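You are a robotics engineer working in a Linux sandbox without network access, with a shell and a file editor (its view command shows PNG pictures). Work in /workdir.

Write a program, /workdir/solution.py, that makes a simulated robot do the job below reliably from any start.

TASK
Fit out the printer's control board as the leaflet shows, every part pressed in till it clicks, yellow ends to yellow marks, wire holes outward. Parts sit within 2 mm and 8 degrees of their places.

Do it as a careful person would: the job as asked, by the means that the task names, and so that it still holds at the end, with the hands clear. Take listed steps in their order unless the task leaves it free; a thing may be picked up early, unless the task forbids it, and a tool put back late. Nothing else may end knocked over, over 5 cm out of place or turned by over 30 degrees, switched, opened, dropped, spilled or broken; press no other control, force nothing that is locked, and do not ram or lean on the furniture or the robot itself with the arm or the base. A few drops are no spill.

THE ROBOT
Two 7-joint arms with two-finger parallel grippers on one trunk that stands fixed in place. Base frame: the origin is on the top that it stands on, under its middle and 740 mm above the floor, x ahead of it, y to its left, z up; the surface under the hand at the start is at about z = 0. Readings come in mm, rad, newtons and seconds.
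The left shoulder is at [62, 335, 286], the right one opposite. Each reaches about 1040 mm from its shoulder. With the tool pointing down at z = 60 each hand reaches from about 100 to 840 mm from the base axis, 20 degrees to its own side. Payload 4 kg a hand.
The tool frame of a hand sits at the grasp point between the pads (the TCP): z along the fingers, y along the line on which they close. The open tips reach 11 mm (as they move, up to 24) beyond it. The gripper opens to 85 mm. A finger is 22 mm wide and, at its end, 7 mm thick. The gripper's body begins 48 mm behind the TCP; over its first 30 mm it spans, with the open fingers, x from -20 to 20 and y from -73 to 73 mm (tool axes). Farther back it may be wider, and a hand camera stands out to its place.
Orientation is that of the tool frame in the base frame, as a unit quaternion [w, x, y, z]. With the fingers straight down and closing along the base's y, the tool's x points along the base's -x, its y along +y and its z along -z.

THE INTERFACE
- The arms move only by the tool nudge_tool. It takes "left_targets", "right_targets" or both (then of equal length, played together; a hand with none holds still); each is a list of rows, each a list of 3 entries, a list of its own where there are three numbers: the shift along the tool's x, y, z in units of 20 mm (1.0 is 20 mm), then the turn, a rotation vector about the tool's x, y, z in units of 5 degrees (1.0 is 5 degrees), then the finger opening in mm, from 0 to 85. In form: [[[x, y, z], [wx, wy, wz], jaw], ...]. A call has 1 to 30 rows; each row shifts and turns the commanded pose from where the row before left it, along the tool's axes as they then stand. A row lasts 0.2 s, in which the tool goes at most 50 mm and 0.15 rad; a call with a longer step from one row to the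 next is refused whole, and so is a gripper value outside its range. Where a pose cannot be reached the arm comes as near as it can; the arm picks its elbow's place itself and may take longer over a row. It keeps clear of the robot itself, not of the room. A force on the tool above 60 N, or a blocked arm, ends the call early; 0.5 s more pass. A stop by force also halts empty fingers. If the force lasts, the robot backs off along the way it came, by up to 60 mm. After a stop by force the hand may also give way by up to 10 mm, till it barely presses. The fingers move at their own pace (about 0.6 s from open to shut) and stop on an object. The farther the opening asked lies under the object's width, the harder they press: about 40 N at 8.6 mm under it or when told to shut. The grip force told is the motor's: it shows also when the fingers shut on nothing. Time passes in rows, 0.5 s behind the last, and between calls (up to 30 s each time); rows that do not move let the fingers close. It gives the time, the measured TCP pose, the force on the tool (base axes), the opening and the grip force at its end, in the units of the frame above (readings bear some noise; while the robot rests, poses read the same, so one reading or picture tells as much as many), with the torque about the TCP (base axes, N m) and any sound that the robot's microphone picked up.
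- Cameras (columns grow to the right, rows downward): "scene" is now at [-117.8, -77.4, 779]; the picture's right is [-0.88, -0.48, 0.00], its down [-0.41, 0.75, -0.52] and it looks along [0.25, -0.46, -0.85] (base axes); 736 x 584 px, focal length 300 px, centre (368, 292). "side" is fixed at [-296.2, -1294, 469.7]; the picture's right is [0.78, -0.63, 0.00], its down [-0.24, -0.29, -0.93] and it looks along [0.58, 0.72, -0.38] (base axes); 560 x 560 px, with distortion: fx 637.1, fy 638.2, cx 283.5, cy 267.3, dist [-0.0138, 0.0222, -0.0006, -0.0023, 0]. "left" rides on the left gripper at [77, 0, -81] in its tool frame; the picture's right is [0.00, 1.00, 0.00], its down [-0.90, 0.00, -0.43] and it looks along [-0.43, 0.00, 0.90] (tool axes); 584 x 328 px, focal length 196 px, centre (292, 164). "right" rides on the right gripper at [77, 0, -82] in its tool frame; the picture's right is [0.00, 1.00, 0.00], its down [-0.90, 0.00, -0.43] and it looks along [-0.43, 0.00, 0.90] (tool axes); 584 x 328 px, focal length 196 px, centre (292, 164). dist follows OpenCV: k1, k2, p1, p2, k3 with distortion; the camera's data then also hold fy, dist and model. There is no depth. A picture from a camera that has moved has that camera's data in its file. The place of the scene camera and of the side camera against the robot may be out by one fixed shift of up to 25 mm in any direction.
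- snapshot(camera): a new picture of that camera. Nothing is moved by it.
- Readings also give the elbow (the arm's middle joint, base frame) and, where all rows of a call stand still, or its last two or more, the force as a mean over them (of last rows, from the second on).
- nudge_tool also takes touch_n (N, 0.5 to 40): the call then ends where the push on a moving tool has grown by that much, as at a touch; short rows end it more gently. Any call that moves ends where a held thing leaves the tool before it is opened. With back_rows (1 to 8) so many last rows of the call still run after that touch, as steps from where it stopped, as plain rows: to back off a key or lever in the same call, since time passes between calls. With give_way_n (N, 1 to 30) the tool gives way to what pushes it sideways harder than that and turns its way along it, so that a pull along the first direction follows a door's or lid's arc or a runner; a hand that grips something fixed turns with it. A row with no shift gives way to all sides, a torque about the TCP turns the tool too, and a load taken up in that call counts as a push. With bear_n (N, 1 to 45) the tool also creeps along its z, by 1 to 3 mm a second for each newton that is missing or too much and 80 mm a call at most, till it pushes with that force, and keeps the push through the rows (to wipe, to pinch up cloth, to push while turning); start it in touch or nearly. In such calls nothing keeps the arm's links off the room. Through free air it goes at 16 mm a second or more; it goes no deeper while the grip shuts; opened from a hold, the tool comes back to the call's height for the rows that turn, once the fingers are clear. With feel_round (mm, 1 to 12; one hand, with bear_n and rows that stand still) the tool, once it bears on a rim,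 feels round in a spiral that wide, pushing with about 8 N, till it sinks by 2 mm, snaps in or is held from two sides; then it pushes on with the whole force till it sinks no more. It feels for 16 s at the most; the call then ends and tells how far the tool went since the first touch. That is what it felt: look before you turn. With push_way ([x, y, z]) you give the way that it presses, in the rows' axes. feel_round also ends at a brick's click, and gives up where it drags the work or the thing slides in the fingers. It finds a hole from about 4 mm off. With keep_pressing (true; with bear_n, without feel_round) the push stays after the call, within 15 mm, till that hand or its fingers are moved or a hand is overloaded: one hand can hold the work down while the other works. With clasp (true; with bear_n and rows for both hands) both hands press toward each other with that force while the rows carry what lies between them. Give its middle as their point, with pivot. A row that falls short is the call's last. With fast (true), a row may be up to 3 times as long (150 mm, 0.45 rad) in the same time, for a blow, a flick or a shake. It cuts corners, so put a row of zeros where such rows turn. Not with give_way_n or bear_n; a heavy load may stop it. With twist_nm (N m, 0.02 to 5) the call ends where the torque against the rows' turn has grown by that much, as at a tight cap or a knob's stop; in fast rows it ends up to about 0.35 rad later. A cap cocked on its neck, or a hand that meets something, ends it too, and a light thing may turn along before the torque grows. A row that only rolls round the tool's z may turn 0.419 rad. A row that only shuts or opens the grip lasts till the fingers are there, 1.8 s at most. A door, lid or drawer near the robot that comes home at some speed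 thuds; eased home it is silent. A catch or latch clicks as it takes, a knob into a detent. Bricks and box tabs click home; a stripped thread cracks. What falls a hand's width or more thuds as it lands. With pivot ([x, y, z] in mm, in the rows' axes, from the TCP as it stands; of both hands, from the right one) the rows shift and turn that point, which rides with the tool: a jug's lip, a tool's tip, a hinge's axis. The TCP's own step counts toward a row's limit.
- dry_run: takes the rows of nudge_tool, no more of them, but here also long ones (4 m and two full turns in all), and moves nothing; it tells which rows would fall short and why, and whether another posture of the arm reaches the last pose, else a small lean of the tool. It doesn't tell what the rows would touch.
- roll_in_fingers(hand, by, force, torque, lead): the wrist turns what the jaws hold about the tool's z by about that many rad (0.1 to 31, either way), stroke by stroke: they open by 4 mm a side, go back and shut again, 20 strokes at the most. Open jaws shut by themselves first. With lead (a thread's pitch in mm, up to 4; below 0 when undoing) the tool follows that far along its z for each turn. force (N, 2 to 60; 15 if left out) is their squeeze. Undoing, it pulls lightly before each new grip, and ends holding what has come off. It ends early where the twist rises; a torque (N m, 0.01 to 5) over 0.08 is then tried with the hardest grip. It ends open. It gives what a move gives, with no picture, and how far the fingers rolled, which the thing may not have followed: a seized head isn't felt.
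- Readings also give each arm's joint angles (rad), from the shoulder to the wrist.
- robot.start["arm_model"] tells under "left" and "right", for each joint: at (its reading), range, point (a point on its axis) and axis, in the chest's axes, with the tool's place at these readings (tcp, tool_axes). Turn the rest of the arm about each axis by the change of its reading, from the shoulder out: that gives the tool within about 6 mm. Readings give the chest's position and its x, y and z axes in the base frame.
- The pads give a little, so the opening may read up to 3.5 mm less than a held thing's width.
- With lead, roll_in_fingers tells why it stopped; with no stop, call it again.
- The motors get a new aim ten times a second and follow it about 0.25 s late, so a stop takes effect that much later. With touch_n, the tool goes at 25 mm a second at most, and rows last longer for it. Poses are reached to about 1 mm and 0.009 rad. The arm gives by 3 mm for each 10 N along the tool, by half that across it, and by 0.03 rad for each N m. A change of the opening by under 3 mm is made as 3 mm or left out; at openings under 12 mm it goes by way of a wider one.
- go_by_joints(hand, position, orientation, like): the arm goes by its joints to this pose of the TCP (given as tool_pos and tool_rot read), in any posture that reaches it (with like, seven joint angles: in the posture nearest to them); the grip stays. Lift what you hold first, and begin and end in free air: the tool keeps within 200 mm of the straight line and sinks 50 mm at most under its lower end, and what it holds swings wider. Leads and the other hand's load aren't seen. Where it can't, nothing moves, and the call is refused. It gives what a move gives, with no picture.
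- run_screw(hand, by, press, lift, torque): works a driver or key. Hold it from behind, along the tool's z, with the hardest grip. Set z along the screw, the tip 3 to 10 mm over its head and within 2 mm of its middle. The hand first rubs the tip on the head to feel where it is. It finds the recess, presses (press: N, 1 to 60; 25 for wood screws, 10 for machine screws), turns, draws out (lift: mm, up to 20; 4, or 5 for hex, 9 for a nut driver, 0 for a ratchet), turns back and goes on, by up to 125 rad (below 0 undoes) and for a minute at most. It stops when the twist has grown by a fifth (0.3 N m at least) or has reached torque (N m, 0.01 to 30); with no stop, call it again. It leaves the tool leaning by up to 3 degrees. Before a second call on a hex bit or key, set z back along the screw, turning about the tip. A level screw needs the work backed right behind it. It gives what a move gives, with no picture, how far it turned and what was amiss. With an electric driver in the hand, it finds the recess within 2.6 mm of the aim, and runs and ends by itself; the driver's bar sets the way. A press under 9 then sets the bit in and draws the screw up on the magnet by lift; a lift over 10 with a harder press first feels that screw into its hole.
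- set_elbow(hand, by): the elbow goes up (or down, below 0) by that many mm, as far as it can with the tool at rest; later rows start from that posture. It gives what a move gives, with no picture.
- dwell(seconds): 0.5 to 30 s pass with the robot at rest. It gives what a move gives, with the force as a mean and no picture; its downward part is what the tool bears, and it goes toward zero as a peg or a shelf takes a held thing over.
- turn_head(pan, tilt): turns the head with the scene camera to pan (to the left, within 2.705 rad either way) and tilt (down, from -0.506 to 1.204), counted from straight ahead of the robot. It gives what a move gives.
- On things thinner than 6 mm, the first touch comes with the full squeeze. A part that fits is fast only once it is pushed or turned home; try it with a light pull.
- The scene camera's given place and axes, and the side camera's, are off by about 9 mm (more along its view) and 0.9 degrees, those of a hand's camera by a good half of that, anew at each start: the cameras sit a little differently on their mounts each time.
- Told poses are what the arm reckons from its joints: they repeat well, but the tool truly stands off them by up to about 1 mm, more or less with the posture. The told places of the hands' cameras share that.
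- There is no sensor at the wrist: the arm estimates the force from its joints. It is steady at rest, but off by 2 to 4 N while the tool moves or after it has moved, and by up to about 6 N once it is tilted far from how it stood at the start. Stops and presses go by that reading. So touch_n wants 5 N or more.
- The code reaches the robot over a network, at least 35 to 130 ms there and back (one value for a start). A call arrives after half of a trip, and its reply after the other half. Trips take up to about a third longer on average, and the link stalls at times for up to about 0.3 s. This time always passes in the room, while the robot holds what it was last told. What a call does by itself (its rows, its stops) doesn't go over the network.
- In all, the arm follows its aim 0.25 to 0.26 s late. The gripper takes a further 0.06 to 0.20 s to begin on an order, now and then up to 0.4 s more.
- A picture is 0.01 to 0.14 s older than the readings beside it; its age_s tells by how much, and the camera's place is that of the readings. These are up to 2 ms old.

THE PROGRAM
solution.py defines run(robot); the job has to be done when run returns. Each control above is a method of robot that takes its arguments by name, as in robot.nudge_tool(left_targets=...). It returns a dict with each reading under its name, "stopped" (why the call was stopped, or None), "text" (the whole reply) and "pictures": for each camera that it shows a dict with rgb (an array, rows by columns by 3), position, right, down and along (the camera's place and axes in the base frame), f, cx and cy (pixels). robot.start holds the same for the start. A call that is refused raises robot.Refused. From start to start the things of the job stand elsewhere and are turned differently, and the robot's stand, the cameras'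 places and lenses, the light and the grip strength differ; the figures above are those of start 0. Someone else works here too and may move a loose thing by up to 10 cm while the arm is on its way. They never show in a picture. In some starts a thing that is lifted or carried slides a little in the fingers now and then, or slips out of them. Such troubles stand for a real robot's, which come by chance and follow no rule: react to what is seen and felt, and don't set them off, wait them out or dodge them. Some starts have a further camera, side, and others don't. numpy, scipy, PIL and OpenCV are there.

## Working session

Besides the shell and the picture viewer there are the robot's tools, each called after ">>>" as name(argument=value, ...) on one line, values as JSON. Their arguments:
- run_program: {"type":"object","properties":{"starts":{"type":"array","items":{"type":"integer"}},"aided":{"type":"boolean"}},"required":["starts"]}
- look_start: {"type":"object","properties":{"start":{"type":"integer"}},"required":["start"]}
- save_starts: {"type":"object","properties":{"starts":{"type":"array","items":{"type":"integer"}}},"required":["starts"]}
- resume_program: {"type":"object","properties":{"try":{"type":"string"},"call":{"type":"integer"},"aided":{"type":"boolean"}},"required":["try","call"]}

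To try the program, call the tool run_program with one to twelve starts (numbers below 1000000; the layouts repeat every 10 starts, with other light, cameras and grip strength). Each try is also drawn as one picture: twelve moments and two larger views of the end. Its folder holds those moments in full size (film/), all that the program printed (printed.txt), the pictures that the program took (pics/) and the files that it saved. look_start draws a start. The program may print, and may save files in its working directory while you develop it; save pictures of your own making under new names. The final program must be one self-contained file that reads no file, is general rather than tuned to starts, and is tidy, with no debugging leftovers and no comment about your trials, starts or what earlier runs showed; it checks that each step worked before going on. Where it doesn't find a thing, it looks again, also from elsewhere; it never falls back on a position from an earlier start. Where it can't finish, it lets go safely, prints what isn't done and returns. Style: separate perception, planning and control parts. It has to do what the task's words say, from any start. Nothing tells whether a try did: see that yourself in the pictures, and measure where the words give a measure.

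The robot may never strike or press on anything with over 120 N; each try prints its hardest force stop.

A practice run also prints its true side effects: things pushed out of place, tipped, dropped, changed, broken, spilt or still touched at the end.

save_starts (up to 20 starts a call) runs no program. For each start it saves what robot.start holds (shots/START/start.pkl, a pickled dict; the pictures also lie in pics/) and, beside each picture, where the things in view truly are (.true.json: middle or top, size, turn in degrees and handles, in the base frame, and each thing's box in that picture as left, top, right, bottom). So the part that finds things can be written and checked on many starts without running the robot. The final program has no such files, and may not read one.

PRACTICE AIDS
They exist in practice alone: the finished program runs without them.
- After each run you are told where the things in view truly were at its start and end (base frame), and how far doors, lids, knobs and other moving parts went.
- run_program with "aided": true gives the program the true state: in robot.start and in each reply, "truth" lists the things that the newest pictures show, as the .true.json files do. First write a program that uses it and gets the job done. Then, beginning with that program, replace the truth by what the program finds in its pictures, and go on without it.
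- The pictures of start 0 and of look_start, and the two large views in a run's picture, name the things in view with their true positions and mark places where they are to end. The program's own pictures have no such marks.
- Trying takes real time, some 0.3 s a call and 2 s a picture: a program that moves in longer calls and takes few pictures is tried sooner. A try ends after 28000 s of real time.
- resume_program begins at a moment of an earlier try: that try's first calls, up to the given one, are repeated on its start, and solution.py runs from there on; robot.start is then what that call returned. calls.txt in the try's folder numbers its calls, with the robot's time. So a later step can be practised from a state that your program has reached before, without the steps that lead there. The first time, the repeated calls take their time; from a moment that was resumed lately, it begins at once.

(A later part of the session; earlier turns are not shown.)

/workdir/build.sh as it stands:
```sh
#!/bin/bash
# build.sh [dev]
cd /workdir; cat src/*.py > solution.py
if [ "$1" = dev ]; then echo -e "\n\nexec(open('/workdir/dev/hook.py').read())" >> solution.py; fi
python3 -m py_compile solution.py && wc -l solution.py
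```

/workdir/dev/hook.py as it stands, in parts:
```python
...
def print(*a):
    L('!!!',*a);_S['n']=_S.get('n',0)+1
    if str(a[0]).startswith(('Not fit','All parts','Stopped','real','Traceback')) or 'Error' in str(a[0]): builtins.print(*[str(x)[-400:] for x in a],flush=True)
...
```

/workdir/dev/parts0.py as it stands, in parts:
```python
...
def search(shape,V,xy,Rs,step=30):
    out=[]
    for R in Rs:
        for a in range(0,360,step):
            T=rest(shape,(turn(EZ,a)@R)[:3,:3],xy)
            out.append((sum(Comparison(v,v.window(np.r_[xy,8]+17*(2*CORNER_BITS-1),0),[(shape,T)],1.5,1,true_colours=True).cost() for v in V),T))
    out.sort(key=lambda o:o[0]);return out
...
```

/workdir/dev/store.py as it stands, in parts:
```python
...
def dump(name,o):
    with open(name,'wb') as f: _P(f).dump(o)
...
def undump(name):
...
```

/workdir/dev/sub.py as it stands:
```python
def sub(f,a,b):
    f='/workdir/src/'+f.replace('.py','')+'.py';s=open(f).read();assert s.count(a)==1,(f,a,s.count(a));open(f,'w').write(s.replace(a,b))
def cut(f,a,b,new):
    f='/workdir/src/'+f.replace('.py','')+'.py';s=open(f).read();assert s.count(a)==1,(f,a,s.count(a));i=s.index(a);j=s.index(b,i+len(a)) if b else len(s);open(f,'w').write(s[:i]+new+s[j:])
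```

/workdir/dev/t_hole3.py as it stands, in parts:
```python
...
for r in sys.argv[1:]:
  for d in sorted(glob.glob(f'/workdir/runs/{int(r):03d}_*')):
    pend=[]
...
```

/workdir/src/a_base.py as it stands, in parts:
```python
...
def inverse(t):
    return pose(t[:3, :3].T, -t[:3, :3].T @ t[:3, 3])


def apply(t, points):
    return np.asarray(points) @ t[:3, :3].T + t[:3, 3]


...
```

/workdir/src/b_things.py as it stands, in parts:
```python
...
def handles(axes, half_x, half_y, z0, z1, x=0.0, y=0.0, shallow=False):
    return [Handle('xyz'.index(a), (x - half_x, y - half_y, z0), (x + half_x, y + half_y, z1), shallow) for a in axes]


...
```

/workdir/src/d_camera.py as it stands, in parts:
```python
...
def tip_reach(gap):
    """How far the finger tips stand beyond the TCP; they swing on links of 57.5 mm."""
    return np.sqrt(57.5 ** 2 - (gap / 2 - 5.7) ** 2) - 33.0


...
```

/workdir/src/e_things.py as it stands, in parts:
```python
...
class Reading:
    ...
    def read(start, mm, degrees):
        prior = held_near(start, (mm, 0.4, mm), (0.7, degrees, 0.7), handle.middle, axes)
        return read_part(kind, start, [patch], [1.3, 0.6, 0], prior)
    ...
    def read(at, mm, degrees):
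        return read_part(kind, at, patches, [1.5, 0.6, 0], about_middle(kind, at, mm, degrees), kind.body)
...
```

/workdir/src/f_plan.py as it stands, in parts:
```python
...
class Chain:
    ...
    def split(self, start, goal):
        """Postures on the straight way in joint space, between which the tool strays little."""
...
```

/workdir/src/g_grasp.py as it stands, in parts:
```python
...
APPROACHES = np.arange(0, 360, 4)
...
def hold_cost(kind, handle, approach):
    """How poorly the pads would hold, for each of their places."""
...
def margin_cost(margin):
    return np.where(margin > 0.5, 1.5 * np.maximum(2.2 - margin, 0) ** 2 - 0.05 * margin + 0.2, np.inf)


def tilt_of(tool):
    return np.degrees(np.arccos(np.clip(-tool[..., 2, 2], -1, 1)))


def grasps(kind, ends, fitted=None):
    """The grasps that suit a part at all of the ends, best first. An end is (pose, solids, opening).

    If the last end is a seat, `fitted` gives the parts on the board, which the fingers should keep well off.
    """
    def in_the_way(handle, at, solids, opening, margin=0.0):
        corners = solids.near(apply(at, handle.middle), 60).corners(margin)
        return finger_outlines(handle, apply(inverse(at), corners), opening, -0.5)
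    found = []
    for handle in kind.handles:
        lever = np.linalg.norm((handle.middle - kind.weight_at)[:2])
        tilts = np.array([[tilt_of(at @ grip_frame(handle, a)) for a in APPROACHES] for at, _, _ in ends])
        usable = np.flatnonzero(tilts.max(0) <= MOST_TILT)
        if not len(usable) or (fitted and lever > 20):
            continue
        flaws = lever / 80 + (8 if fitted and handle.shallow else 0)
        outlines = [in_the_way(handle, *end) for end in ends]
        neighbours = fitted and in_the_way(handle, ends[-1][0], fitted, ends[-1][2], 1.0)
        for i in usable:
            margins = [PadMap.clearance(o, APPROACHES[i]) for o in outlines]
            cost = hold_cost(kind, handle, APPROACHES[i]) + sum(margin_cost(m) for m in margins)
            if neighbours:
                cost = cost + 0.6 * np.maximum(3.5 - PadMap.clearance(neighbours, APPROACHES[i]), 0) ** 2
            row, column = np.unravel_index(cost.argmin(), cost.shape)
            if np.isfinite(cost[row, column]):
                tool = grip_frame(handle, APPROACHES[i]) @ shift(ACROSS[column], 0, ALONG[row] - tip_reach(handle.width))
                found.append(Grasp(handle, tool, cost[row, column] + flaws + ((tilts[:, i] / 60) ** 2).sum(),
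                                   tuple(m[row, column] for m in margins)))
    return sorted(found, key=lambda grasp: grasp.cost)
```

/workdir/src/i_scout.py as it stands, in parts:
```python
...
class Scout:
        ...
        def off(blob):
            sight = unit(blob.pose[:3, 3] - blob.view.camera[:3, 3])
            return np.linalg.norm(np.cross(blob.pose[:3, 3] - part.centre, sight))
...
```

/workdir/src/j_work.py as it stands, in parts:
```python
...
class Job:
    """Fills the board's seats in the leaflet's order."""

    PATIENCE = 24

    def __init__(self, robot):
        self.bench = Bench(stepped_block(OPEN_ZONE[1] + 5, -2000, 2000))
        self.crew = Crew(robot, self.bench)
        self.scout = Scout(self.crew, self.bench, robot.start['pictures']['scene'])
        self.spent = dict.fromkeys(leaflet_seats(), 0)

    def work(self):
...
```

```bash
cd /workdir && for rs in 41.112 41.114 40.104; do f=runs/0${rs%.*}_start${rs#*.}/log.txt; n=$(grep -n '!!! E: the extruder driver did not click' $f | head -1| cut -d: -f1); m=$(head -$n $f | grep -n ' MOVE d' | tail -1 | cut -d: -f1); echo "== $rs"; W=190 dev/lg $rs $m $((n+2)) | grep -v "ELBOW\|view \|HOLES\|_g<swing\|_carry<" ; done
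```

```text
== 41.112
 MOVE d005_plan E extruder driver [126.1 141.7 7.2] right h0 tilt 52>48 cost 4.8 [3.3 3.1] SEAT 1.8s pad [-3.4 0. 27.7]
 #59 146 nu2 r [59.1 184.2 116.2] F [0.6 0.7 0.6] g 25.1 _reach
 #63 163 nu2 r [173.4 127.4 49.2] F [-0.4 -0.1 0.1] g 25.1 _reach
 CONF d006_conf 16 [0.5 -0.1 0.] 0.2deg expl 0.72 TRUE extruder driver d[-0.6 0.4 -0.2] yaw161.0 tilt100
 #65 166 nu7 r [149.9 134.5 26.5] F [-0.2 -0.2 0.] g 25.1 t11 feel_along<_get_round
 CONF d007_conf 17 [-0.4 -0. 0.] 0.1deg expl 0.71 TRUE extruder driver d[-0.3 0.4 -0.2] yaw161.0 tilt100
 #67 167 nu2 r [150.1 134.4 26.7] F [0.4 -0.8 0.8] g 25.1 t10 _take
 #68 168 nu3 r [150.3 134.6 26.6] F [0.5 -1.3 3.5] g 13.3 grip<_take
 #69 170 nu5 r [150.2 134.8 71.1] F [1. 0. 0.9] g 13.3 _lift<_take
 #74 178 se r [434.5 -270.8 134.1] F [-0.3 -0.4 -0.2] g 13.3 hold_elbow_up<_h
 CARRY True 500mm 100deg 0.9s [0.8, 0.5, 0.4, 1.9, 0.2, 0.9, 1.0]
 HAND d008_hand 18 [0.2 0.1 0.3 0.1 -0.8 -0.3] expl 0.61 0.1s TRUE extruder driver d[-0.6 0.6 -0.1] yaw-92.0 tilt25
 CARRY True 164mm 24deg 1.3s [1.2, 0.7, 0.5, 2.3, 0.4, 0.8, 0.5]
 BOARD 19 [-0.2 -0.5 0.5 -0. 0. 0.] 0.2s
 #79 183 nu4 r [282.3 -317. 74.7] F [0.4 0.1 0.2] g 13.3 t11 feel_along<_aim
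 BOARD 20 [-0.4 -0.7 0.2 0.1 0. -0.] 0.2s
 #81 184 nu1 r [282.1 -317.6 71.7] F [-0.2 0. -0.4] g 13.3 t11 feel_along<_aim
 #82 185 nu1 r [282.5 -317.5 70.] F [-0.3 -0.2 -0.8] g 13.3 t11 _aim<_insert
 #83 186 nu1 r [282.6 -317.3 69.3] F [-0.1 -0.3 -0.6] g 13.3 t11 _aim<_insert
 depth -2.1 at [-0.1 0.2 8.1 0. 0.2 0.1]
 #84 187 nu4 r [283.7 -316.8 64.9] F [1.2 -0.1 13.9] g 13.3 {'bear_n': 15.0} press<press
 PRESS [1.1 0.5 -4.4] 0.6deg None None
 depth 2.1 at [1. 0.4 3.9 -0.6 0.3 -0.]
 depth 2.1 at [1. 0.4 3.9 -0.6 0.3 -0.]
 #85 189 nu4 r [284.1 -316.5 61.9] F [3.5 1.1 32.3] g 13.6 {'bear_n': 34.0} press<press
 PRESS [0.4 0.3 -3.] 0.8deg None None
 depth 4.7 at [1.3 0.3 1.3 -1.4 0.6 0.]
 #86 190 nu4 r [284.1 -316.4 61.5] F [3.6 1. 32.8] g 13.6 {'bear_n': 34.0} press<press
 PRESS [0. 0.1 -0.4] 0.1deg None None
 #87 191 nu1 r [284. -316.4 61.7] F [5. 1. 27.8] g 13.6 ease<_insert
 #88 192 nu1 r [284. -316.5 61.8] F [2.3 2.1 22.7] g 13.6 ease<_insert
 #89 192 nu1 r [284. -316.6 61.9] F [1.5 1.8 16.7] g 13.6 ease<_insert
 #90 194 nu5 r [284.4 -317. 88.6] F [-0.1 -1.1 -1.5] g 13.3 draw_back<_insert
 #91 195 nu1 r [284.3 -317.1 93.9] F [-0.5 -0.3 -0.9] g 13.3 draw_back<_insert
 CARRY True 473mm 117deg 1.2s [0.5, 1.1, -0.6, 1.7, -0.4, 0.8, 2.2]
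 HAND d009_hand 21 [-1. 0.2 -0.7 0.1 -1.6 0.] expl 0.74 0.2s TRUE extruder driver d[1.9 -2.1 -1.3] yaw176.0 tilt99
 #97 206 nu9 r [149.9 134.4 27.7] F [0.4 -0.7 3.2] g 13.3 t10 feel_along<_lower
 #99 208 nu5 r [174.8 124.9 49.6] F [-0.4 -0.1 -1.3] g 24.8 draw_back<_release
 CONF d010_conf 22 [1.1 -1.2 0.] 1.3deg expl 0.68 TRUE extruder driver d[0.4 -0.8 -0.3] yaw165.0 tilt100
!!! E: the extruder driver did not click in
== 41.114
 MOVE d006_plan E extruder driver [312.6 123.5 7.2] right h0 tilt 36>64 cost 5.5 [2.2 4.] SEAT 1.7s pad [-3.8 -0. 28.9]
 #63 164 nu2 r [280.3 209.5 116.9] F [-0.3 0. -0.2] g 24.7 _reach
 #66 171 nu2 r [296.6 164.8 58.1] F [-0.5 -0.6 1.4] g 24.7 _reach
 CONF d007_conf 16 [0.2 0. -0.] 0.1deg expl 0.74 TRUE extruder driver d[-0.7 0.4 -0.2] yaw-70.0 tilt100
 #68 174 nu7 r [302.6 145.7 26.9] F [-0.4 0.4 0.7] g 24.7 t11 feel_along<_get_round
 CONF d008_conf 17 [0.3 0.7 0.] 0.5deg expl 0.74 TRUE extruder driver d[-1. -0.3 -0.2] yaw-70.0 tilt100
 #70 175 nu2 r [302.9 147.5 27.3] F [-0.6 -0.3 0.2] g 24.7 t10 _take
 #71 176 nu3 r [302. 147.8 27.4] F [-0.1 -0.3 0.3] g 13.3 grip<_take
 #72 178 nu5 r [302. 147.2 72.6] F [-1.2 -0.9 -0.2] g 13.3 _lift<_take
 #77 190 se r [129. -163.4 91.3] F [0.2 -0.7 -0.2] g 13.3 hold_elbow_up<_h
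 CARRY True 356mm 145deg 1.6s [1.5, 1.1, 0.6, 1.8, -0.4, 1.6, -2.7]
 HAND d009_hand 18 [-0.5 -0.1 -0.1 -0.1 1.1 0.2] expl 0.81 0.1s TRUE extruder driver d[-0.4 1.1 -0.7] yaw-130.0 tilt2
 CARRY True 163mm 35deg 0.7s [1.5, 1.1, 0.7, 1.9, 0.1, 1.3, -2.4]
 BOARD 19 [-0.8 -0.3 0.1 0. 0.1 0.] 0.2s
 #82 195 nu4 r [282.4 -217.8 74.9] F [0.1 -1.8 1.4] g 13.3 t11 feel_along<_aim
 BOARD 20 [-0.6 -0.3 0.5 0. 0.1 -0.2] 0.2s
 #84 196 nu1 r [282.7 -217.7 73.] F [-0.3 -1.8 1.1] g 13.3 t11 feel_along<_aim
 #85 197 nu1 r [282.5 -217.6 71.] F [-1.1 -1.7 1.3] g 13.3 t11 _aim<_insert
 #86 198 nu1 r [282.7 -216.8 69.4] F [-1.6 -1.6 1.] g 13.3 t11 _aim<_insert
 depth -1.8 at [0.1 0.3 7.8 -0.2 -0.1 -0.2]
 #87 199 nu4 r [282.7 -216.5 67.1] F [-0.5 0.8 14.7] g 12.9 {'bear_n': 15.0} press<press
 PRESS [0. 0.3 -2.3] 0.8deg None None
 depth 0.2 at [0.1 0.2 5.8 -1. -0.1 -0.1]
 #88 207 nu4 r [286.1 -213.5 62.5] F [-0.7 0. 1.5] g 3.4 {'bear_n': 18.0, 'feel_round': 2.0} STOP: the held thing left the tool; the commanded pose is now the measured one {'the right tool w
 #89 208 nu3 r [286.8 -213.1 62.5] F [0.5 -0.2 2.1] g 0.0 grip<press
 #90 209 nu4 r [286.5 -212.9 95.] F [-0.2 -1.3 -0.6] g 0.0 draw_back<_insert
!!! E: the extruder driver did not click in
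== 40.104
 MOVE d006_plan E extruder driver [312.9 123.7 7.1] right h0 tilt 36>64 cost 5.5 [2.2 4.] SEAT 1.7s pad [-3.8 -0. 28.9]
 #55 136 nu2 r [280.9 212.5 118.1] F [0.9 0.8 -3.2] g 24.5 _reach
 #58 143 nu2 r [296.1 163.9 56.9] F [0.5 -2. -0.3] g 24.5 _reach
 CONF d007_conf 16 [0.3 0.1 -0.] 0.2deg expl 0.78 TRUE extruder driver d[-1.2 0.2 -0.1] yaw-70.0 tilt100
 #60 146 nu7 r [303. 146.6 27.6] F [-0.6 -1.7 0.4] g 24.5 t11 feel_along<_get_round
 CONF d008_conf 17 [0.2 0.8 0.] 0.3deg expl 0.72 TRUE extruder driver d[-1.3 -0.6 -0.1] yaw-70.0 tilt100
 #62 146 nu1 r [303.5 147.4 27.4] F [-0.8 -2. 0.1] g 24.5 t10 _take
 #63 148 nu3 r [303.8 147.4 27.5] F [-0.2 -2. -0.2] g 13.2 grip<_take
 #64 150 nu5 r [303.7 147.2 72.4] F [0.3 -2.3 -1.8] g 13.2 _lift<_take
 #69 162 se r [127.2 -163.6 89.9] F [2.6 2.6 -1.5] g 13.2 hold_elbow_up<_h
 CARRY True 358mm 146deg 1.5s [1.5, 1.1, 0.6, 1.8, -0.4, 1.6, -2.7]
 HAND d009_hand 18 [-0.6 -0.2 -0.1 -0. 1.2 0.2] expl 0.79 0.2s TRUE extruder driver d[-0.8 1.1 -1.3] yaw-130.0 tilt6
 CARRY True 165mm 35deg 0.6s [1.5, 1.1, 0.7, 1.9, 0.1, 1.3, -2.4]
 BOARD 19 [-0.9 -0.7 0.2 0.1 0.1 -0.] 0.1s
 #74 167 nu4 r [281.8 -217.7 74.2] F [0.6 -2.9 1.2] g 13.2 t11 feel_along<_aim
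 BOARD 20 [-0.7 -0.4 0.8 0.1 0. -0.1] 0.2s
 #76 168 nu1 r [283. -217.1 73.6] F [-0.5 -1.1 0.7] g 13.2 t11 feel_along<_aim
 #77 169 nu1 r [282.8 -217.3 71.5] F [-0.9 0.3 2.] g 13.2 t11 _aim<_insert
 #78 170 nu1 r [282.8 -217.2 69.2] F [-0.1 0.1 0.3] g 13.2 t11 _aim<_insert
 depth -1.4 at [0.1 -0.1 7.4 0.3 -0.1 -0.]
 #79 171 nu4 r [283.6 -216. 66.1] F [1.7 -1. 14.] g 13.2 {'bear_n': 15.0} press<press
 PRESS [0.8 1.2 -3.1] 0.7deg None None
 depth 1.4 at [1. 0.8 4.6 -0.4 -0.2 0.1]
 #80 179 nu4 r [288.1 -211.4 62.1] F [0.3 -1.8 1.3] g 3.2 {'bear_n': 18.0, 'feel_round': 2.0} STOP: the held thing left the tool; the commanded pose is now the measured one {'the right tool 
 #81 180 nu3 r [288.1 -211.5 62.1] F [0.3 -2.3 0.9] g 0.0 grip<press
 #82 181 nu5 r [288. -212. 94.5] F [-0.9 -2. 0.1] g 0.0 draw_back<_insert
!!! E: the extruder driver did not click in
```

```bash
cd /workdir && for rs in 41.114 40.104; do f=runs/0${rs%.*}_start${rs#*.}/log.txt; n=$(grep -n '!!! E: the extruder driver did not click' $f | head -1| cut -d: -f1); echo "== $rs"; sed -n "$((n-5)),$((n-2))p" $f | cut -c1-700;  W=230 dev/lg $rs $n $((n+150)) | grep  "REC\|MOVE\|!!!\|PRESS\|depth\|final\|CONF\|HAND" | head -24; done; grep -c "feel_round" runs/04[01]*/log.txt
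```

```text
== 41.114
  PRESS [ 0.   0.3 -2.3] 0.8deg None None
   depth 0.2 at [ 0.1  0.2  5.8 -1.  -0.1 -0.1]
    #88 207 nu4 r [ 286.1 -213.5   62.5] F [-0.7  0.   1.5] g 3.4 {'bear_n': 18.0, 'feel_round': 2.0} stopped in row 4 (right hand): the held thing left the tool; the commanded pose is now the measured one {'the right tool went since the first touch': [3.6, 2.9, -4.6], 'stopped in row 4 (right hand)': 'the held thing left the tool; the commanded pose is now the measured one'} press<press
    #89 208 nu3 r [ 286.8 -213.1   62.5] F [ 0.5 -0.2  2.1] g 0.0    grip<press
!!! E: the extruder driver did not click in
 REC d010_rec [24, 25, 26] lean [279.5 -240.7 42.7] up [-0.4 0. 0.9] [('extruder', 0.56, 11355), ('extruder', 0.33, 12826), ('extruder', 0.33, 12839)] 17.0s TRUE extruder driver d[0.5 0.7 0.3] yaw-93.0 tilt19
 REC d011_rec [25, 26, 24] lean [315.9 -261.2 15.1] up [0. -1. -0.2] [('stepper ', 0.57, 8422), ('stepper ', 0.5, 9108), ('stepper ', 0.47, 9757)] 15.8s TRUE stepper driver d[0.1 0.2 -0.1] yaw115.0 tilt100
 MOVE d012_plan E extruder driver [279.5 -240.7 42.7] right h1 tilt 23>0 cost 4.9 [4. 4.] [356. -44.] 1.5s pad [0.2 0. 21.3]
 CONF d013_conf 27 [0.1 0.6 0.] 0.2deg expl 0.60 TRUE extruder driver d[0.4 0.1 0.3] yaw-93.0 tilt19
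 CONF d014_conf 28 [0.1 0. 0.] 0.2deg expl 0.55 TRUE extruder driver d[0.4 0. 0.3] yaw-93.0 tilt19
 HAND d015_hand 29 [0.9 0.1 1. 0.1 -0.2 -0.] expl 0.59 0.2s TRUE extruder driver d[0.7 1. -0.3] yaw150.0 tilt4
 CONF d016_conf 30 [0.6 0.3 -0.] 1.1deg expl 0.60 TRUE extruder driver d[-1.1 -0.1 0.] yaw151.0 tilt0
 MOVE d017_plan E extruder driver [357.1 -42.9 11.] right h1 tilt 12>12 cost 0.8 [4. 4.] SEAT 0.5s pad [-0.2 -0. 22.5]
 CONF d018_conf 31 [-0.7 -0.3 0.] 0.2deg expl 0.67 TRUE extruder driver d[-0.4 0.2 0.] yaw151.0 tilt0
 CONF d019_conf 32 [-0.4 0.1 -0.] 0.2deg expl 0.53 TRUE extruder driver d[0. 0.2 0.] yaw151.0 tilt0
 HAND d020_hand 33 [0.4 0.2 0.2 -0.1 1.8 0.1] expl 0.66 0.2s TRUE extruder driver d[-0.8 0.6 -0.1] yaw-90.0 tilt1
 depth -1.7 at [0.4 -0.1 7.7 -0. -0.3 0.1]
 PRESS [-0.2 -0.2 -2.1] 0.2deg None None
 depth 0.4 at [0.1 -0.3 5.6 -0. -0.2 0.2]
 PRESS [1.2 0.5 -5.3] 0.8deg snap STOP: it sank and bears again, or is held from two sides; the commanded pose is now the measured one
 depth 5.7 at [1.5 0.2 0.3 -0.2 -0.6 -0.5]
 depth 5.7 at [1.5 0.2 0.3 -0.2 -0.6 -0.5]
 final [1.5 0.2 0.3 -0.2 -0.6 -0.5] open 6.0
 MOVE none d021_plan stepper driver [315.9 -261.2 15.1] 3.2s
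 REC d022_rec [36, 37, 38] [361.9 -291.1 5.8] up [0. -1. 0.] [('narrow t', 0.81, 4318), ('narrow t', 0.8, 4362), ('narrow t', 0.73, 4746)] 2.1s TRUE narrow terminal block d[0.1 0.1 0.2] yaw155.0 tilt90
 REC d023_rec [39, 40, 41] [360.1 -193.5 6.7] up [1. 0. -0.] [('wide ter', 0.83, 2253), ('wide ter', 0.66, 3883), ('wide ter', 0.74, 4529)] 1.6s TRUE wide terminal block d[-0.1 0.5 0.3] yaw-138.0 tilt90
 MOVE none d024_plan stepper driver [315.9 -261.2 15.1] 1.2s
 MOVE rough d025_shift stepper driver [315.9 -261.2 15.1] right tilt 20 w 26.5 cost 5.4 [355.1 -39.2] 2.3s TRUE stepper driver d[0.1 0.2 -0.1] yaw115.0 tilt100
== 40.104
  PRESS [ 0.8  1.2 -3.1] 0.7deg None None
   depth 1.4 at [ 1.   0.8  4.6 -0.4 -0.2  0.1]
    #80 179 nu4 r [ 288.1 -211.4   62.1] F [ 0.3 -1.8  1.3] g 3.2 {'bear_n': 18.0, 'feel_round': 2.0} stopped in row 4 (right hand): the held thing left the tool; the commanded pose is now the measured one {'the right tool went since the first touch': [4.1, 4.6, -4.2], 'stopped in row 4 (right hand)': 'the held thing left the tool; the commanded pose is now the measured one'} press<press
    #81 180 nu3 r [ 288.1 -211.5   62.1] F [ 0.3 -2.3  0.9] g 0.0    grip<press
!!! E: the extruder driver did not click in
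 REC d010_rec [24, 25, 26] lean [281.1 -240. 40.4] up [-0. 0. 1.] [('extruder', 0.55, 10574), ('extruder', 0.24, 12353), ('extruder', 0.2, 12426)] 14.1s TRUE extruder driver d[-0.1 -0. 0.6] yaw-90.0 tilt0
 REC d011_rec [25, 26, 24] lean [316.5 -261. 15.1] up [0. -1. -0.2] [('stepper ', 0.54, 7492), ('stepper ', 0.49, 8039), ('stepper ', 0.43, 8433)] 13.1s TRUE stepper driver d[-0.5 -0. -0.1] yaw115.0 tilt100
 MOVE d012_plan E extruder driver [281.1 -240. 40.4] right h1 tilt 12>12 cost 5.2 [4. 4.] [116. 52.] 1.7s pad [-0.2 -0. 22.5]
 CONF d013_conf 27 [-0.4 -0.7 -0.] 0.2deg expl 0.52 TRUE extruder driver d[0.3 0.7 0.6] yaw-90.0 tilt0
 CONF d014_conf 28 [0.1 -0.2 0.] 0.4deg expl 0.45 TRUE extruder driver d[0.2 0.8 0.6] yaw-90.0 tilt0
 HAND d015_hand 29 [0.1 0.2 0.1 -0.1 0.9 0.1] expl 0.81 0.2s TRUE extruder driver d[-0.2 0.1 1.5] yaw-60.0 tilt1
 CONF d016_conf 30 [0. -0.2 -0.] 0.1deg expl 0.55 TRUE extruder driver d[-1.6 0.4 0.] yaw-60.0 tilt0
 MOVE d017_plan E extruder driver [115.6 50.6 11.] right h1 tilt 12>12 cost 0.8 [4. 4.] SEAT 0.5s pad [-0.2 -0. 22.5]
 CONF d018_conf 31 [0.1 0.1 -0.] 0.2deg expl 0.53 TRUE extruder driver d[-1.7 0.3 0.] yaw-60.0 tilt0
 CONF d019_conf 32 [-0.3 -0. -0.] 0.1deg expl 0.45 TRUE extruder driver d[-1.4 0.3 0.] yaw-60.0 tilt0
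 HAND d020_hand 33 [0.2 0.3 0.3 -0. 1.1 0.1] expl 0.70 0.2s TRUE extruder driver d[-0.6 0.2 0.] yaw-89.0 tilt2
 depth -1.4 at [-0.3 0.2 7.4 0.1 -0.2 0.]
 PRESS [1.6 -0.5 -6.3] 0.3deg None None
 depth 4.9 at [1.1 -0.3 1.1 -0.1 0.1 -0.1]
 depth 4.9 at [1.1 -0.3 1.1 -0.1 0.1 -0.1]
 PRESS [-0.2 0.2 -2.8] 0.2deg snap None
 depth 7.7 at [0.9 -0.1 -1.7 0. 0.2 -0.2]
 final [0.9 -0.1 -1.7 0. 0.3 -0.1] open 6.0
 MOVE none d021_plan stepper driver [316.5 -261. 15.1] 3.2s
 REC d022_rec [36, 37, 38] [362.2 -290.7 5.9] up [0. -1. 0.] [('narrow t', 0.81, 3576), ('narrow t', 0.8, 3624), ('narrow t', 0.73, 3962)] 2.2s TRUE narrow terminal block d[-0.2 -0.3 0.1] yaw155.0 tilt90
 REC d023_rec [39, 40, 41] [360.4 -193.1 6.8] up [1. 0. -0.] [('wide ter', 0.81, 2453), ('wide ter', 0.65, 4015), ('wide ter', 0.74, 4657)] 1.4s TRUE wide terminal block d[-0.4 0.1 0.2] yaw-138.0 tilt90
 REC d024_rec [42, 43, 44] [359.6 -428.3 15.6] up [1. -0. 0.] [('fan brid', 0.77, 52467), ('fan brid', -0.02, 91332), ('fan brid', 0.06, 94593)] 6.1s TRUE fan bridge d[0.4 0.3 0.4] yaw75.0 tilt90
 MOVE none d025_plan stepper driver [316.5 -261. 15.1] 1.4s
runs/040_start102/log.txt:4
runs/040_start103/log.txt:7
runs/040_start104/log.txt:4
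runs/040_start105/log.txt:1
runs/040_start106/log.txt:1
runs/040_start107/log.txt:0
runs/040_start108/log.txt:2
runs/040_start82/log.txt:4
runs/040_start83/log.txt:1
runs/040_start85/log.txt:1
runs/040_start86/log.txt:3
runs/040_start87/log.txt:3
runs/041_start111/log.txt:5
runs/041_start112/log.txt:0
runs/041_start113/log.txt:3
runs/041_start114/log.txt:3
runs/041_start115/log.txt:2
runs/041_start116/log.txt:3
runs/041_start117/log.txt:2
runs/041_start118/log.txt:0
runs/041_start119/log.txt:1
runs/041_start120/log.txt:2
runs/041_start121/log.txt:1
runs/041_start129/log.txt:4
```

```bash
cd /workdir && cat > dev/st_area.py <<'EOF'
from load import *
import sys,re
from multiprocessing import Pool
def area(kind,g):
    h=g.handle
    pts=np.array([(x,y,z) for x in np.linspace(h.low[0],h.high[0],25) for y in np.linspace(h.low[1],h.high[1],25) for z in np.linspace(h.low[2],h.high[2],25)])
    p=apply(inverse(g.tool),pts)
    size=np.array(h.high)-h.low;full=np.prod(size)/size[h.axis]
    return full*((np.abs(p[:,0])<11)&(p[:,2]<tip_reach(h.width))).mean()
def one(a):
    d,name,txt=a
    try: P=undump(f'{d}/{name}.pkl')
    except Exception as e: return None
    m=P[5];k=P[3].kind
    if not m or not m.seat or 'PRESS' not in txt: return None
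    out='lost' if re.search('bear_n.*left the tool',txt) else 'noclick' if 'did not click' in txt else 'feel' if 'feel_round' in txt else 'ok'
    return d.split('runs/')[1],k.name,area(k,m.grasp),float(tilt_of(m.end@m.grasp.tool)),m.cost,out,k.handles.index(m.grasp.handle) if m.grasp.handle in k.handles else m.grasp.handle.axis
F=[]
for r in sys.argv[1:]:
  for d in sorted(glob.glob(f'/workdir/runs/{int(r):03d}_*')):
    if not os.path.exists(d+'/log.txt'): continue
    for blk in open(d+'/log.txt').read().split('\n MOVE ')[1:]:
        l=blk.split('\n')[0]
        if l.startswith('d') and ' SEAT ' in l: F.append((d,l.split()[0],blk))
with Pool(2) as p: O=[o for o in p.map(one,F,8) if o]
pickle.dump(O,open('/tmp/area.pkl','wb'))
print(len(O))
from collections import Counter
for lo,hi in((0,20),(20,30),(30,45),(45,70),(70,110),(110,999)):
    for t0,t1 in((0,35),(35,55),(55,90)):
        c=Counter(o[5] for o in O if lo<=o[2]<hi and t0<=o[3]<t1)
        if c: print(lo,hi,t0,t1,dict(c))
for o in O:
    if o[5] in('lost','noclick'): print(o[0],o[1],'area %.0f tilt %.0f cost %.1f'%o[2:5],o[5],o[6])
EOF
time dev/py dev/st_area.py 33 34 36 37 38 40 41
```

```text
916
0 20 0 35 {'ok': 93, 'feel': 21, 'noclick': 4}
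0 20 35 55 {'ok': 43, 'feel': 15}
0 20 55 90 {'feel': 7, 'ok': 5, 'lost': 2}
20 30 0 35 {'noclick': 2, 'ok': 18, 'feel': 3}
20 30 35 55 {'ok': 28, 'feel': 12, 'noclick': 2}
30 45 0 35 {'ok': 4, 'noclick': 1, 'feel': 1}
30 45 35 55 {'ok': 111, 'noclick': 2, 'feel': 18}
30 45 55 90 {'ok': 19, 'feel': 4}
45 70 0 35 {'ok': 64, 'noclick': 1, 'feel': 3}
45 70 35 55 {'ok': 40, 'feel': 2}
45 70 55 90 {'ok': 10, 'feel': 1}
70 110 0 35 {'ok': 58, 'feel': 10, 'noclick': 2}
70 110 35 55 {'feel': 34, 'ok': 145, 'noclick': 3}
70 110 55 90 {'ok': 33, 'feel': 4, 'noclick': 1}
110 999 0 35 {'ok': 77, 'feel': 10, 'noclick': 1}
110 999 35 55 {'ok': 1}
110 999 55 90 {'ok': 1}
033_start50 radio module area 26 tilt 24 cost 2.8 noclick 1
033_start50 radio module area 26 tilt 24 cost 2.9 noclick 1
033_start51 stepper driver area 39 tilt 36 cost 3.1 noclick 0
033_start52 extruder driver area 25 tilt 48 cost 5.1 noclick 0
033_start56 relay area 99 tilt 36 cost 1.9 noclick 0
033_start58 radio module area 69 tilt 0 cost 2.1 noclick 1
033_start60 radio module area 18 tilt 20 cost 4.1 noclick 1
034_start61 radio module area 20 tilt 8 cost 3.3 noclick 3
034_start70 radio module area 13 tilt 20 cost 5.5 noclick 3
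034_start71 stepper driver area 102 tilt 12 cost 1.0 noclick 1
034_start71 stepper driver area 39 tilt 36 cost 3.2 noclick 0
038_start72 relay area 86 tilt 48 cost 2.0 noclick 0
038_start76 stepper driver area 97 tilt 16 cost 1.0 noclick 1
038_start78 radio module area 32 tilt 4 cost 3.3 noclick 2
038_start84 stepper driver area 117 tilt 4 cost 0.7 noclick 1
040_start103 relay area 99 tilt 36 cost 1.9 noclick 0
040_start104 extruder driver area 14 tilt 64 cost 5.5 lost 0
040_start104 narrow terminal block area 109 tilt 68 cost 3.8 noclick 0
041_start112 extruder driver area 25 tilt 48 cost 4.8 noclick 0
041_start114 extruder driver area 14 tilt 64 cost 5.5 lost 0
041_start129 15 A fuse area 16 tilt 32 cost 4.9 noclick 0
real	0m6.507s
user	0m8.801s
sys	0m0.473s
```

```bash
cd /workdir && cat > /tmp/e2.py <<'EOF'
exec(open('/workdir/dev/sub.py').read())
sub('g_grasp','''            cost = hold_cost(kind, handle, APPROACHES[i]) + sum(margin_cost(m) for m in margins)
''','''            prying = max(tilts[-1, i] - 52, 0) / 15 if fitted else 0
            cost = (1 + prying) * hold_cost(kind, handle, APPROACHES[i]) + sum(margin_cost(m) for m in margins)
''')
sub('g_grasp','''    If the last end is a seat, `fitted` gives the parts on the board, which the fingers should keep well off.
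''','''    If the last end is a seat, `fitted` gives the parts on the board, which the fingers should keep well off.
    A press from far aside pries at the hold, which then counts for more.
''')
sub('j_work','PATIENCE = 24','PATIENCE = 30')
EOF
python3 /tmp/e2.py; grep -n "fitted" src/g_moves.py; cat dev/t_replan.py; grep -n "def __len__\|def __bool__" src/*.py
```

```text
351:        self.fitted = Solids(item for other in bench.seated() for item in other.solids().items)
378:        return both_ways(grasps(self.kind, [start, (goal, self.clutter, RELEASE_OPENING)], self.fitted))
from load import *
import sys
# replan dumps and compare with the old plan
def desc(P,m):
    if m is None: return 'none'
    return f'{m.hand[0]} h{P.kind.handles.index(m.grasp.handle)} t{tilt_of(m.start@m.grasp.tool):.0f}>{tilt_of(m.end@m.grasp.tool):.0f} c{m.cost:.1f} {np.round(m.grasp.margins,1)} '+('SEAT' if m.seat else f'up{m.end[2,:3].round(1)}')
n=0
for r in sys.argv[1:]:
    r,_,ks=r.partition(':')
    for f in sorted(glob.glob(rundir(r)+'/d*_plan.pkl')):
        k=int(os.path.basename(f)[1:4])
        if ks and str(k) not in ks.split(','): continue
        bench,motions,costs,part,seat,m=undump(f)
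        t=time.time();P=MovePlanner(bench,motions,costs,part,seat);m2=P.next_move();n+=1
        a=desc(P,m2)
        try: b=desc(P,m)
        except ValueError: b=f'{m.hand[0]} h? t{tilt_of(m.start@m.grasp.tool):.0f}>{tilt_of(m.end@m.grasp.tool):.0f} c{m.cost:.1f} '+('SEAT' if m.seat else '')
        if ks or m is None or m2 is None or abs(m.cost-m2.cost)>0.7: print(r,k,seat.label,b,' => ',a,f'{time.time()-t:.1f}s')
print(n)
```

```bash
cd /workdir && nproc; (timeout 550 dev/py dev/t_replan.py 41.111 41.112 41.113 41.114 41.115 > /tmp/r1.txt 2>&1 & timeout 550 dev/py dev/t_replan.py 41.116 41.117 41.118 41.119 41.120 > /tmp/r2.txt 2>&1; wait); cat /tmp/r1.txt /tmp/r2.txt | cut -c1-190
```

```text
2
41.111 52 Z2 none  =>  none 2.1s
41.112 120 BED none  =>  none 0.9s
41.112 122 BED none  =>  none 0.7s
41.114 6 E r h0 t36>64 c5.5 [2.2 4. ] SEAT  =>  r h0 t40>60 c7.8 [1.5 4. ] SEAT 2.4s
41.114 21 Z2 none  =>  none 1.6s
41.114 24 Z2 none  =>  none 1.6s
41.115 39 Z2 r h3 t32>50 c9.8 [4.  2.4] up[-1.   0.  -0.1]  =>  r h3 t32>50 c11.3 [4.  2.4] up[-1.   0.  -0.1] 1.6s
41.115 44 Z2 r h1 t30>68 c4.6 [2.2 4. ] SEAT  =>  r h1 t30>68 c6.2 [2.2 4. ] SEAT 0.9s
145
41.117 37 Z1 l h1 t30>68 c4.3 [2.2 4. ] SEAT  =>  l h1 t46>52 c5.4 [2. 4.] SEAT 1.1s
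41.118 6 E r h0 t36>64 c6.3 [2.4 4. ] SEAT  =>  r h2 t36>64 c8.8 [2.  2.2] up[0. 0. 1.] 1.5s
41.118 22 Z2 r h3 t28>54 c10.1 [4.  2.2] up[-1.   0.  -0.1]  =>  r h3 t28>54 c10.8 [4.  2.2] up[-1.   0.  -0.1] 2.4s
41.118 27 Z2 l h1 t30>68 c4.8 [2.2 4. ] SEAT  =>  l h1 t30>68 c6.3 [2.2 4. ] SEAT 1.2s
41.118 31 Z1 r h3 t52>30 c10.4 [2.3 2.2] up[-1.   0.  -0.1]  =>  r h3 t52>30 c11.3 [2.3 2.2] up[-1.   0.  -0.1] 2.4s
41.118 38 Z1 l h1 t30>68 c4.3 [2.2 4. ] SEAT  =>  l h1 t30>68 c5.9 [2.2 4. ] SEAT 1.3s
41.119 32 Z1 r h3 t28>54 c10.7 [4.  2.2] up[-1.   0.  -0.1]  =>  r h3 t28>54 c11.5 [4.  2.2] up[-1.   0.  -0.1] 2.9s
41.119 38 Z1 l h1 t30>68 c5.4 [2. 4.] SEAT  =>  l h1 t46>52 c7.1 [2. 4.] SEAT 1.2s
41.119 53 Y l h1 t30>68 c4.4 [2. 4.] SEAT  =>  l h1 t46>52 c5.5 [2. 4.] SEAT 1.0s
41.119 58 X none  =>  none 1.7s
41.119 59 X none  =>  none 1.7s
41.119 75 20A none  =>  none 0.8s
41.119 76 20A none  =>  none 0.8s
41.120 5 X none  =>  none 1.6s
41.120 9 X none  =>  none 1.6s
134
```

```bash
cd /workdir && cat > /tmp/e3.py <<'EOF'
exec(open('/workdir/dev/sub.py').read())
sub('g_grasp','''            prying = max(tilts[-1, i] - 52, 0) / 15 if fitted else 0
            cost = (1 + prying) * hold_cost(kind, handle, APPROACHES[i]) + sum(margin_cost(m) for m in margins)
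''','''            cost = hold_cost(kind, handle, APPROACHES[i]) + sum(margin_cost(m) for m in margins)
''')
sub('g_grasp','''    A press from far aside pries at the hold, which then counts for more.
''','')
EOF
python3 /tmp/e3.py; ./build.sh; tail -12 solution.py; grep -n "open(\|exec(\|/workdir\|pickle\|truth" solution.py; python3 -m pyflakes solution.py 2>/dev/null | head; cat src/a_base.py | head -40; cp solution.py dev/solution_042.py
```

```text
3534 solution.py
        undone = [f'{seat.label} ({seat.kind.name})' for seat in self.spent if not self.bench.is_filled(seat)]
        print('Not fitted: ' + ', '.join(undone) if undone else 'All parts are fitted.')


def run(robot):
    job = Job(robot)
    try:
        job.work()
    except MISHAPS as trouble:
        print(f'Stopped: {trouble}')
    finally:
        job.finish()
1682:    def _open(self, a, b, needs):
1700:        if self._open(start, goal, needs):
1710:                parent = next((branch for branch in nearest if self._open(branch[-1], q, needs)), None)
1720:            if self._open(route[i - 1], route[i + 1], needs):
"""Fits out the printer's control board: drivers, fuses, relay, radio, terminal blocks, fan bridge.

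Parts of the program, in order: geometry, shapes of the things, perception, planning, control.
Lengths are in mm. A pose is a 4x4 matrix; a part's own z points up when it sits on the board.
"""
import contextlib
import functools
import itertools
from dataclasses import dataclass, field, replace

import cv2
import numpy as np
from scipy import ndimage
from scipy.linalg import block_diag
from scipy.optimize import least_squares
from scipy.spatial import ConvexHull
from scipy.spatial.transform import Rotation

# ======================================================================================
# Geometry
# ======================================================================================

EX, EY, EZ = np.eye(3)


def pose(rot=None, pos=(0, 0, 0)):
    out = np.eye(4)
    if rot is not None:
        out[:3, :3] = rot
    out[:3, 3] = pos
    return out


def shift(x, y=None, z=None):
    return pose(pos=x if y is None else (x, y, z))


def turn(axis, degrees):
    return pose(Rotation.from_rotvec(np.asarray(axis, float) * np.radians(degrees)).as_matrix())
```

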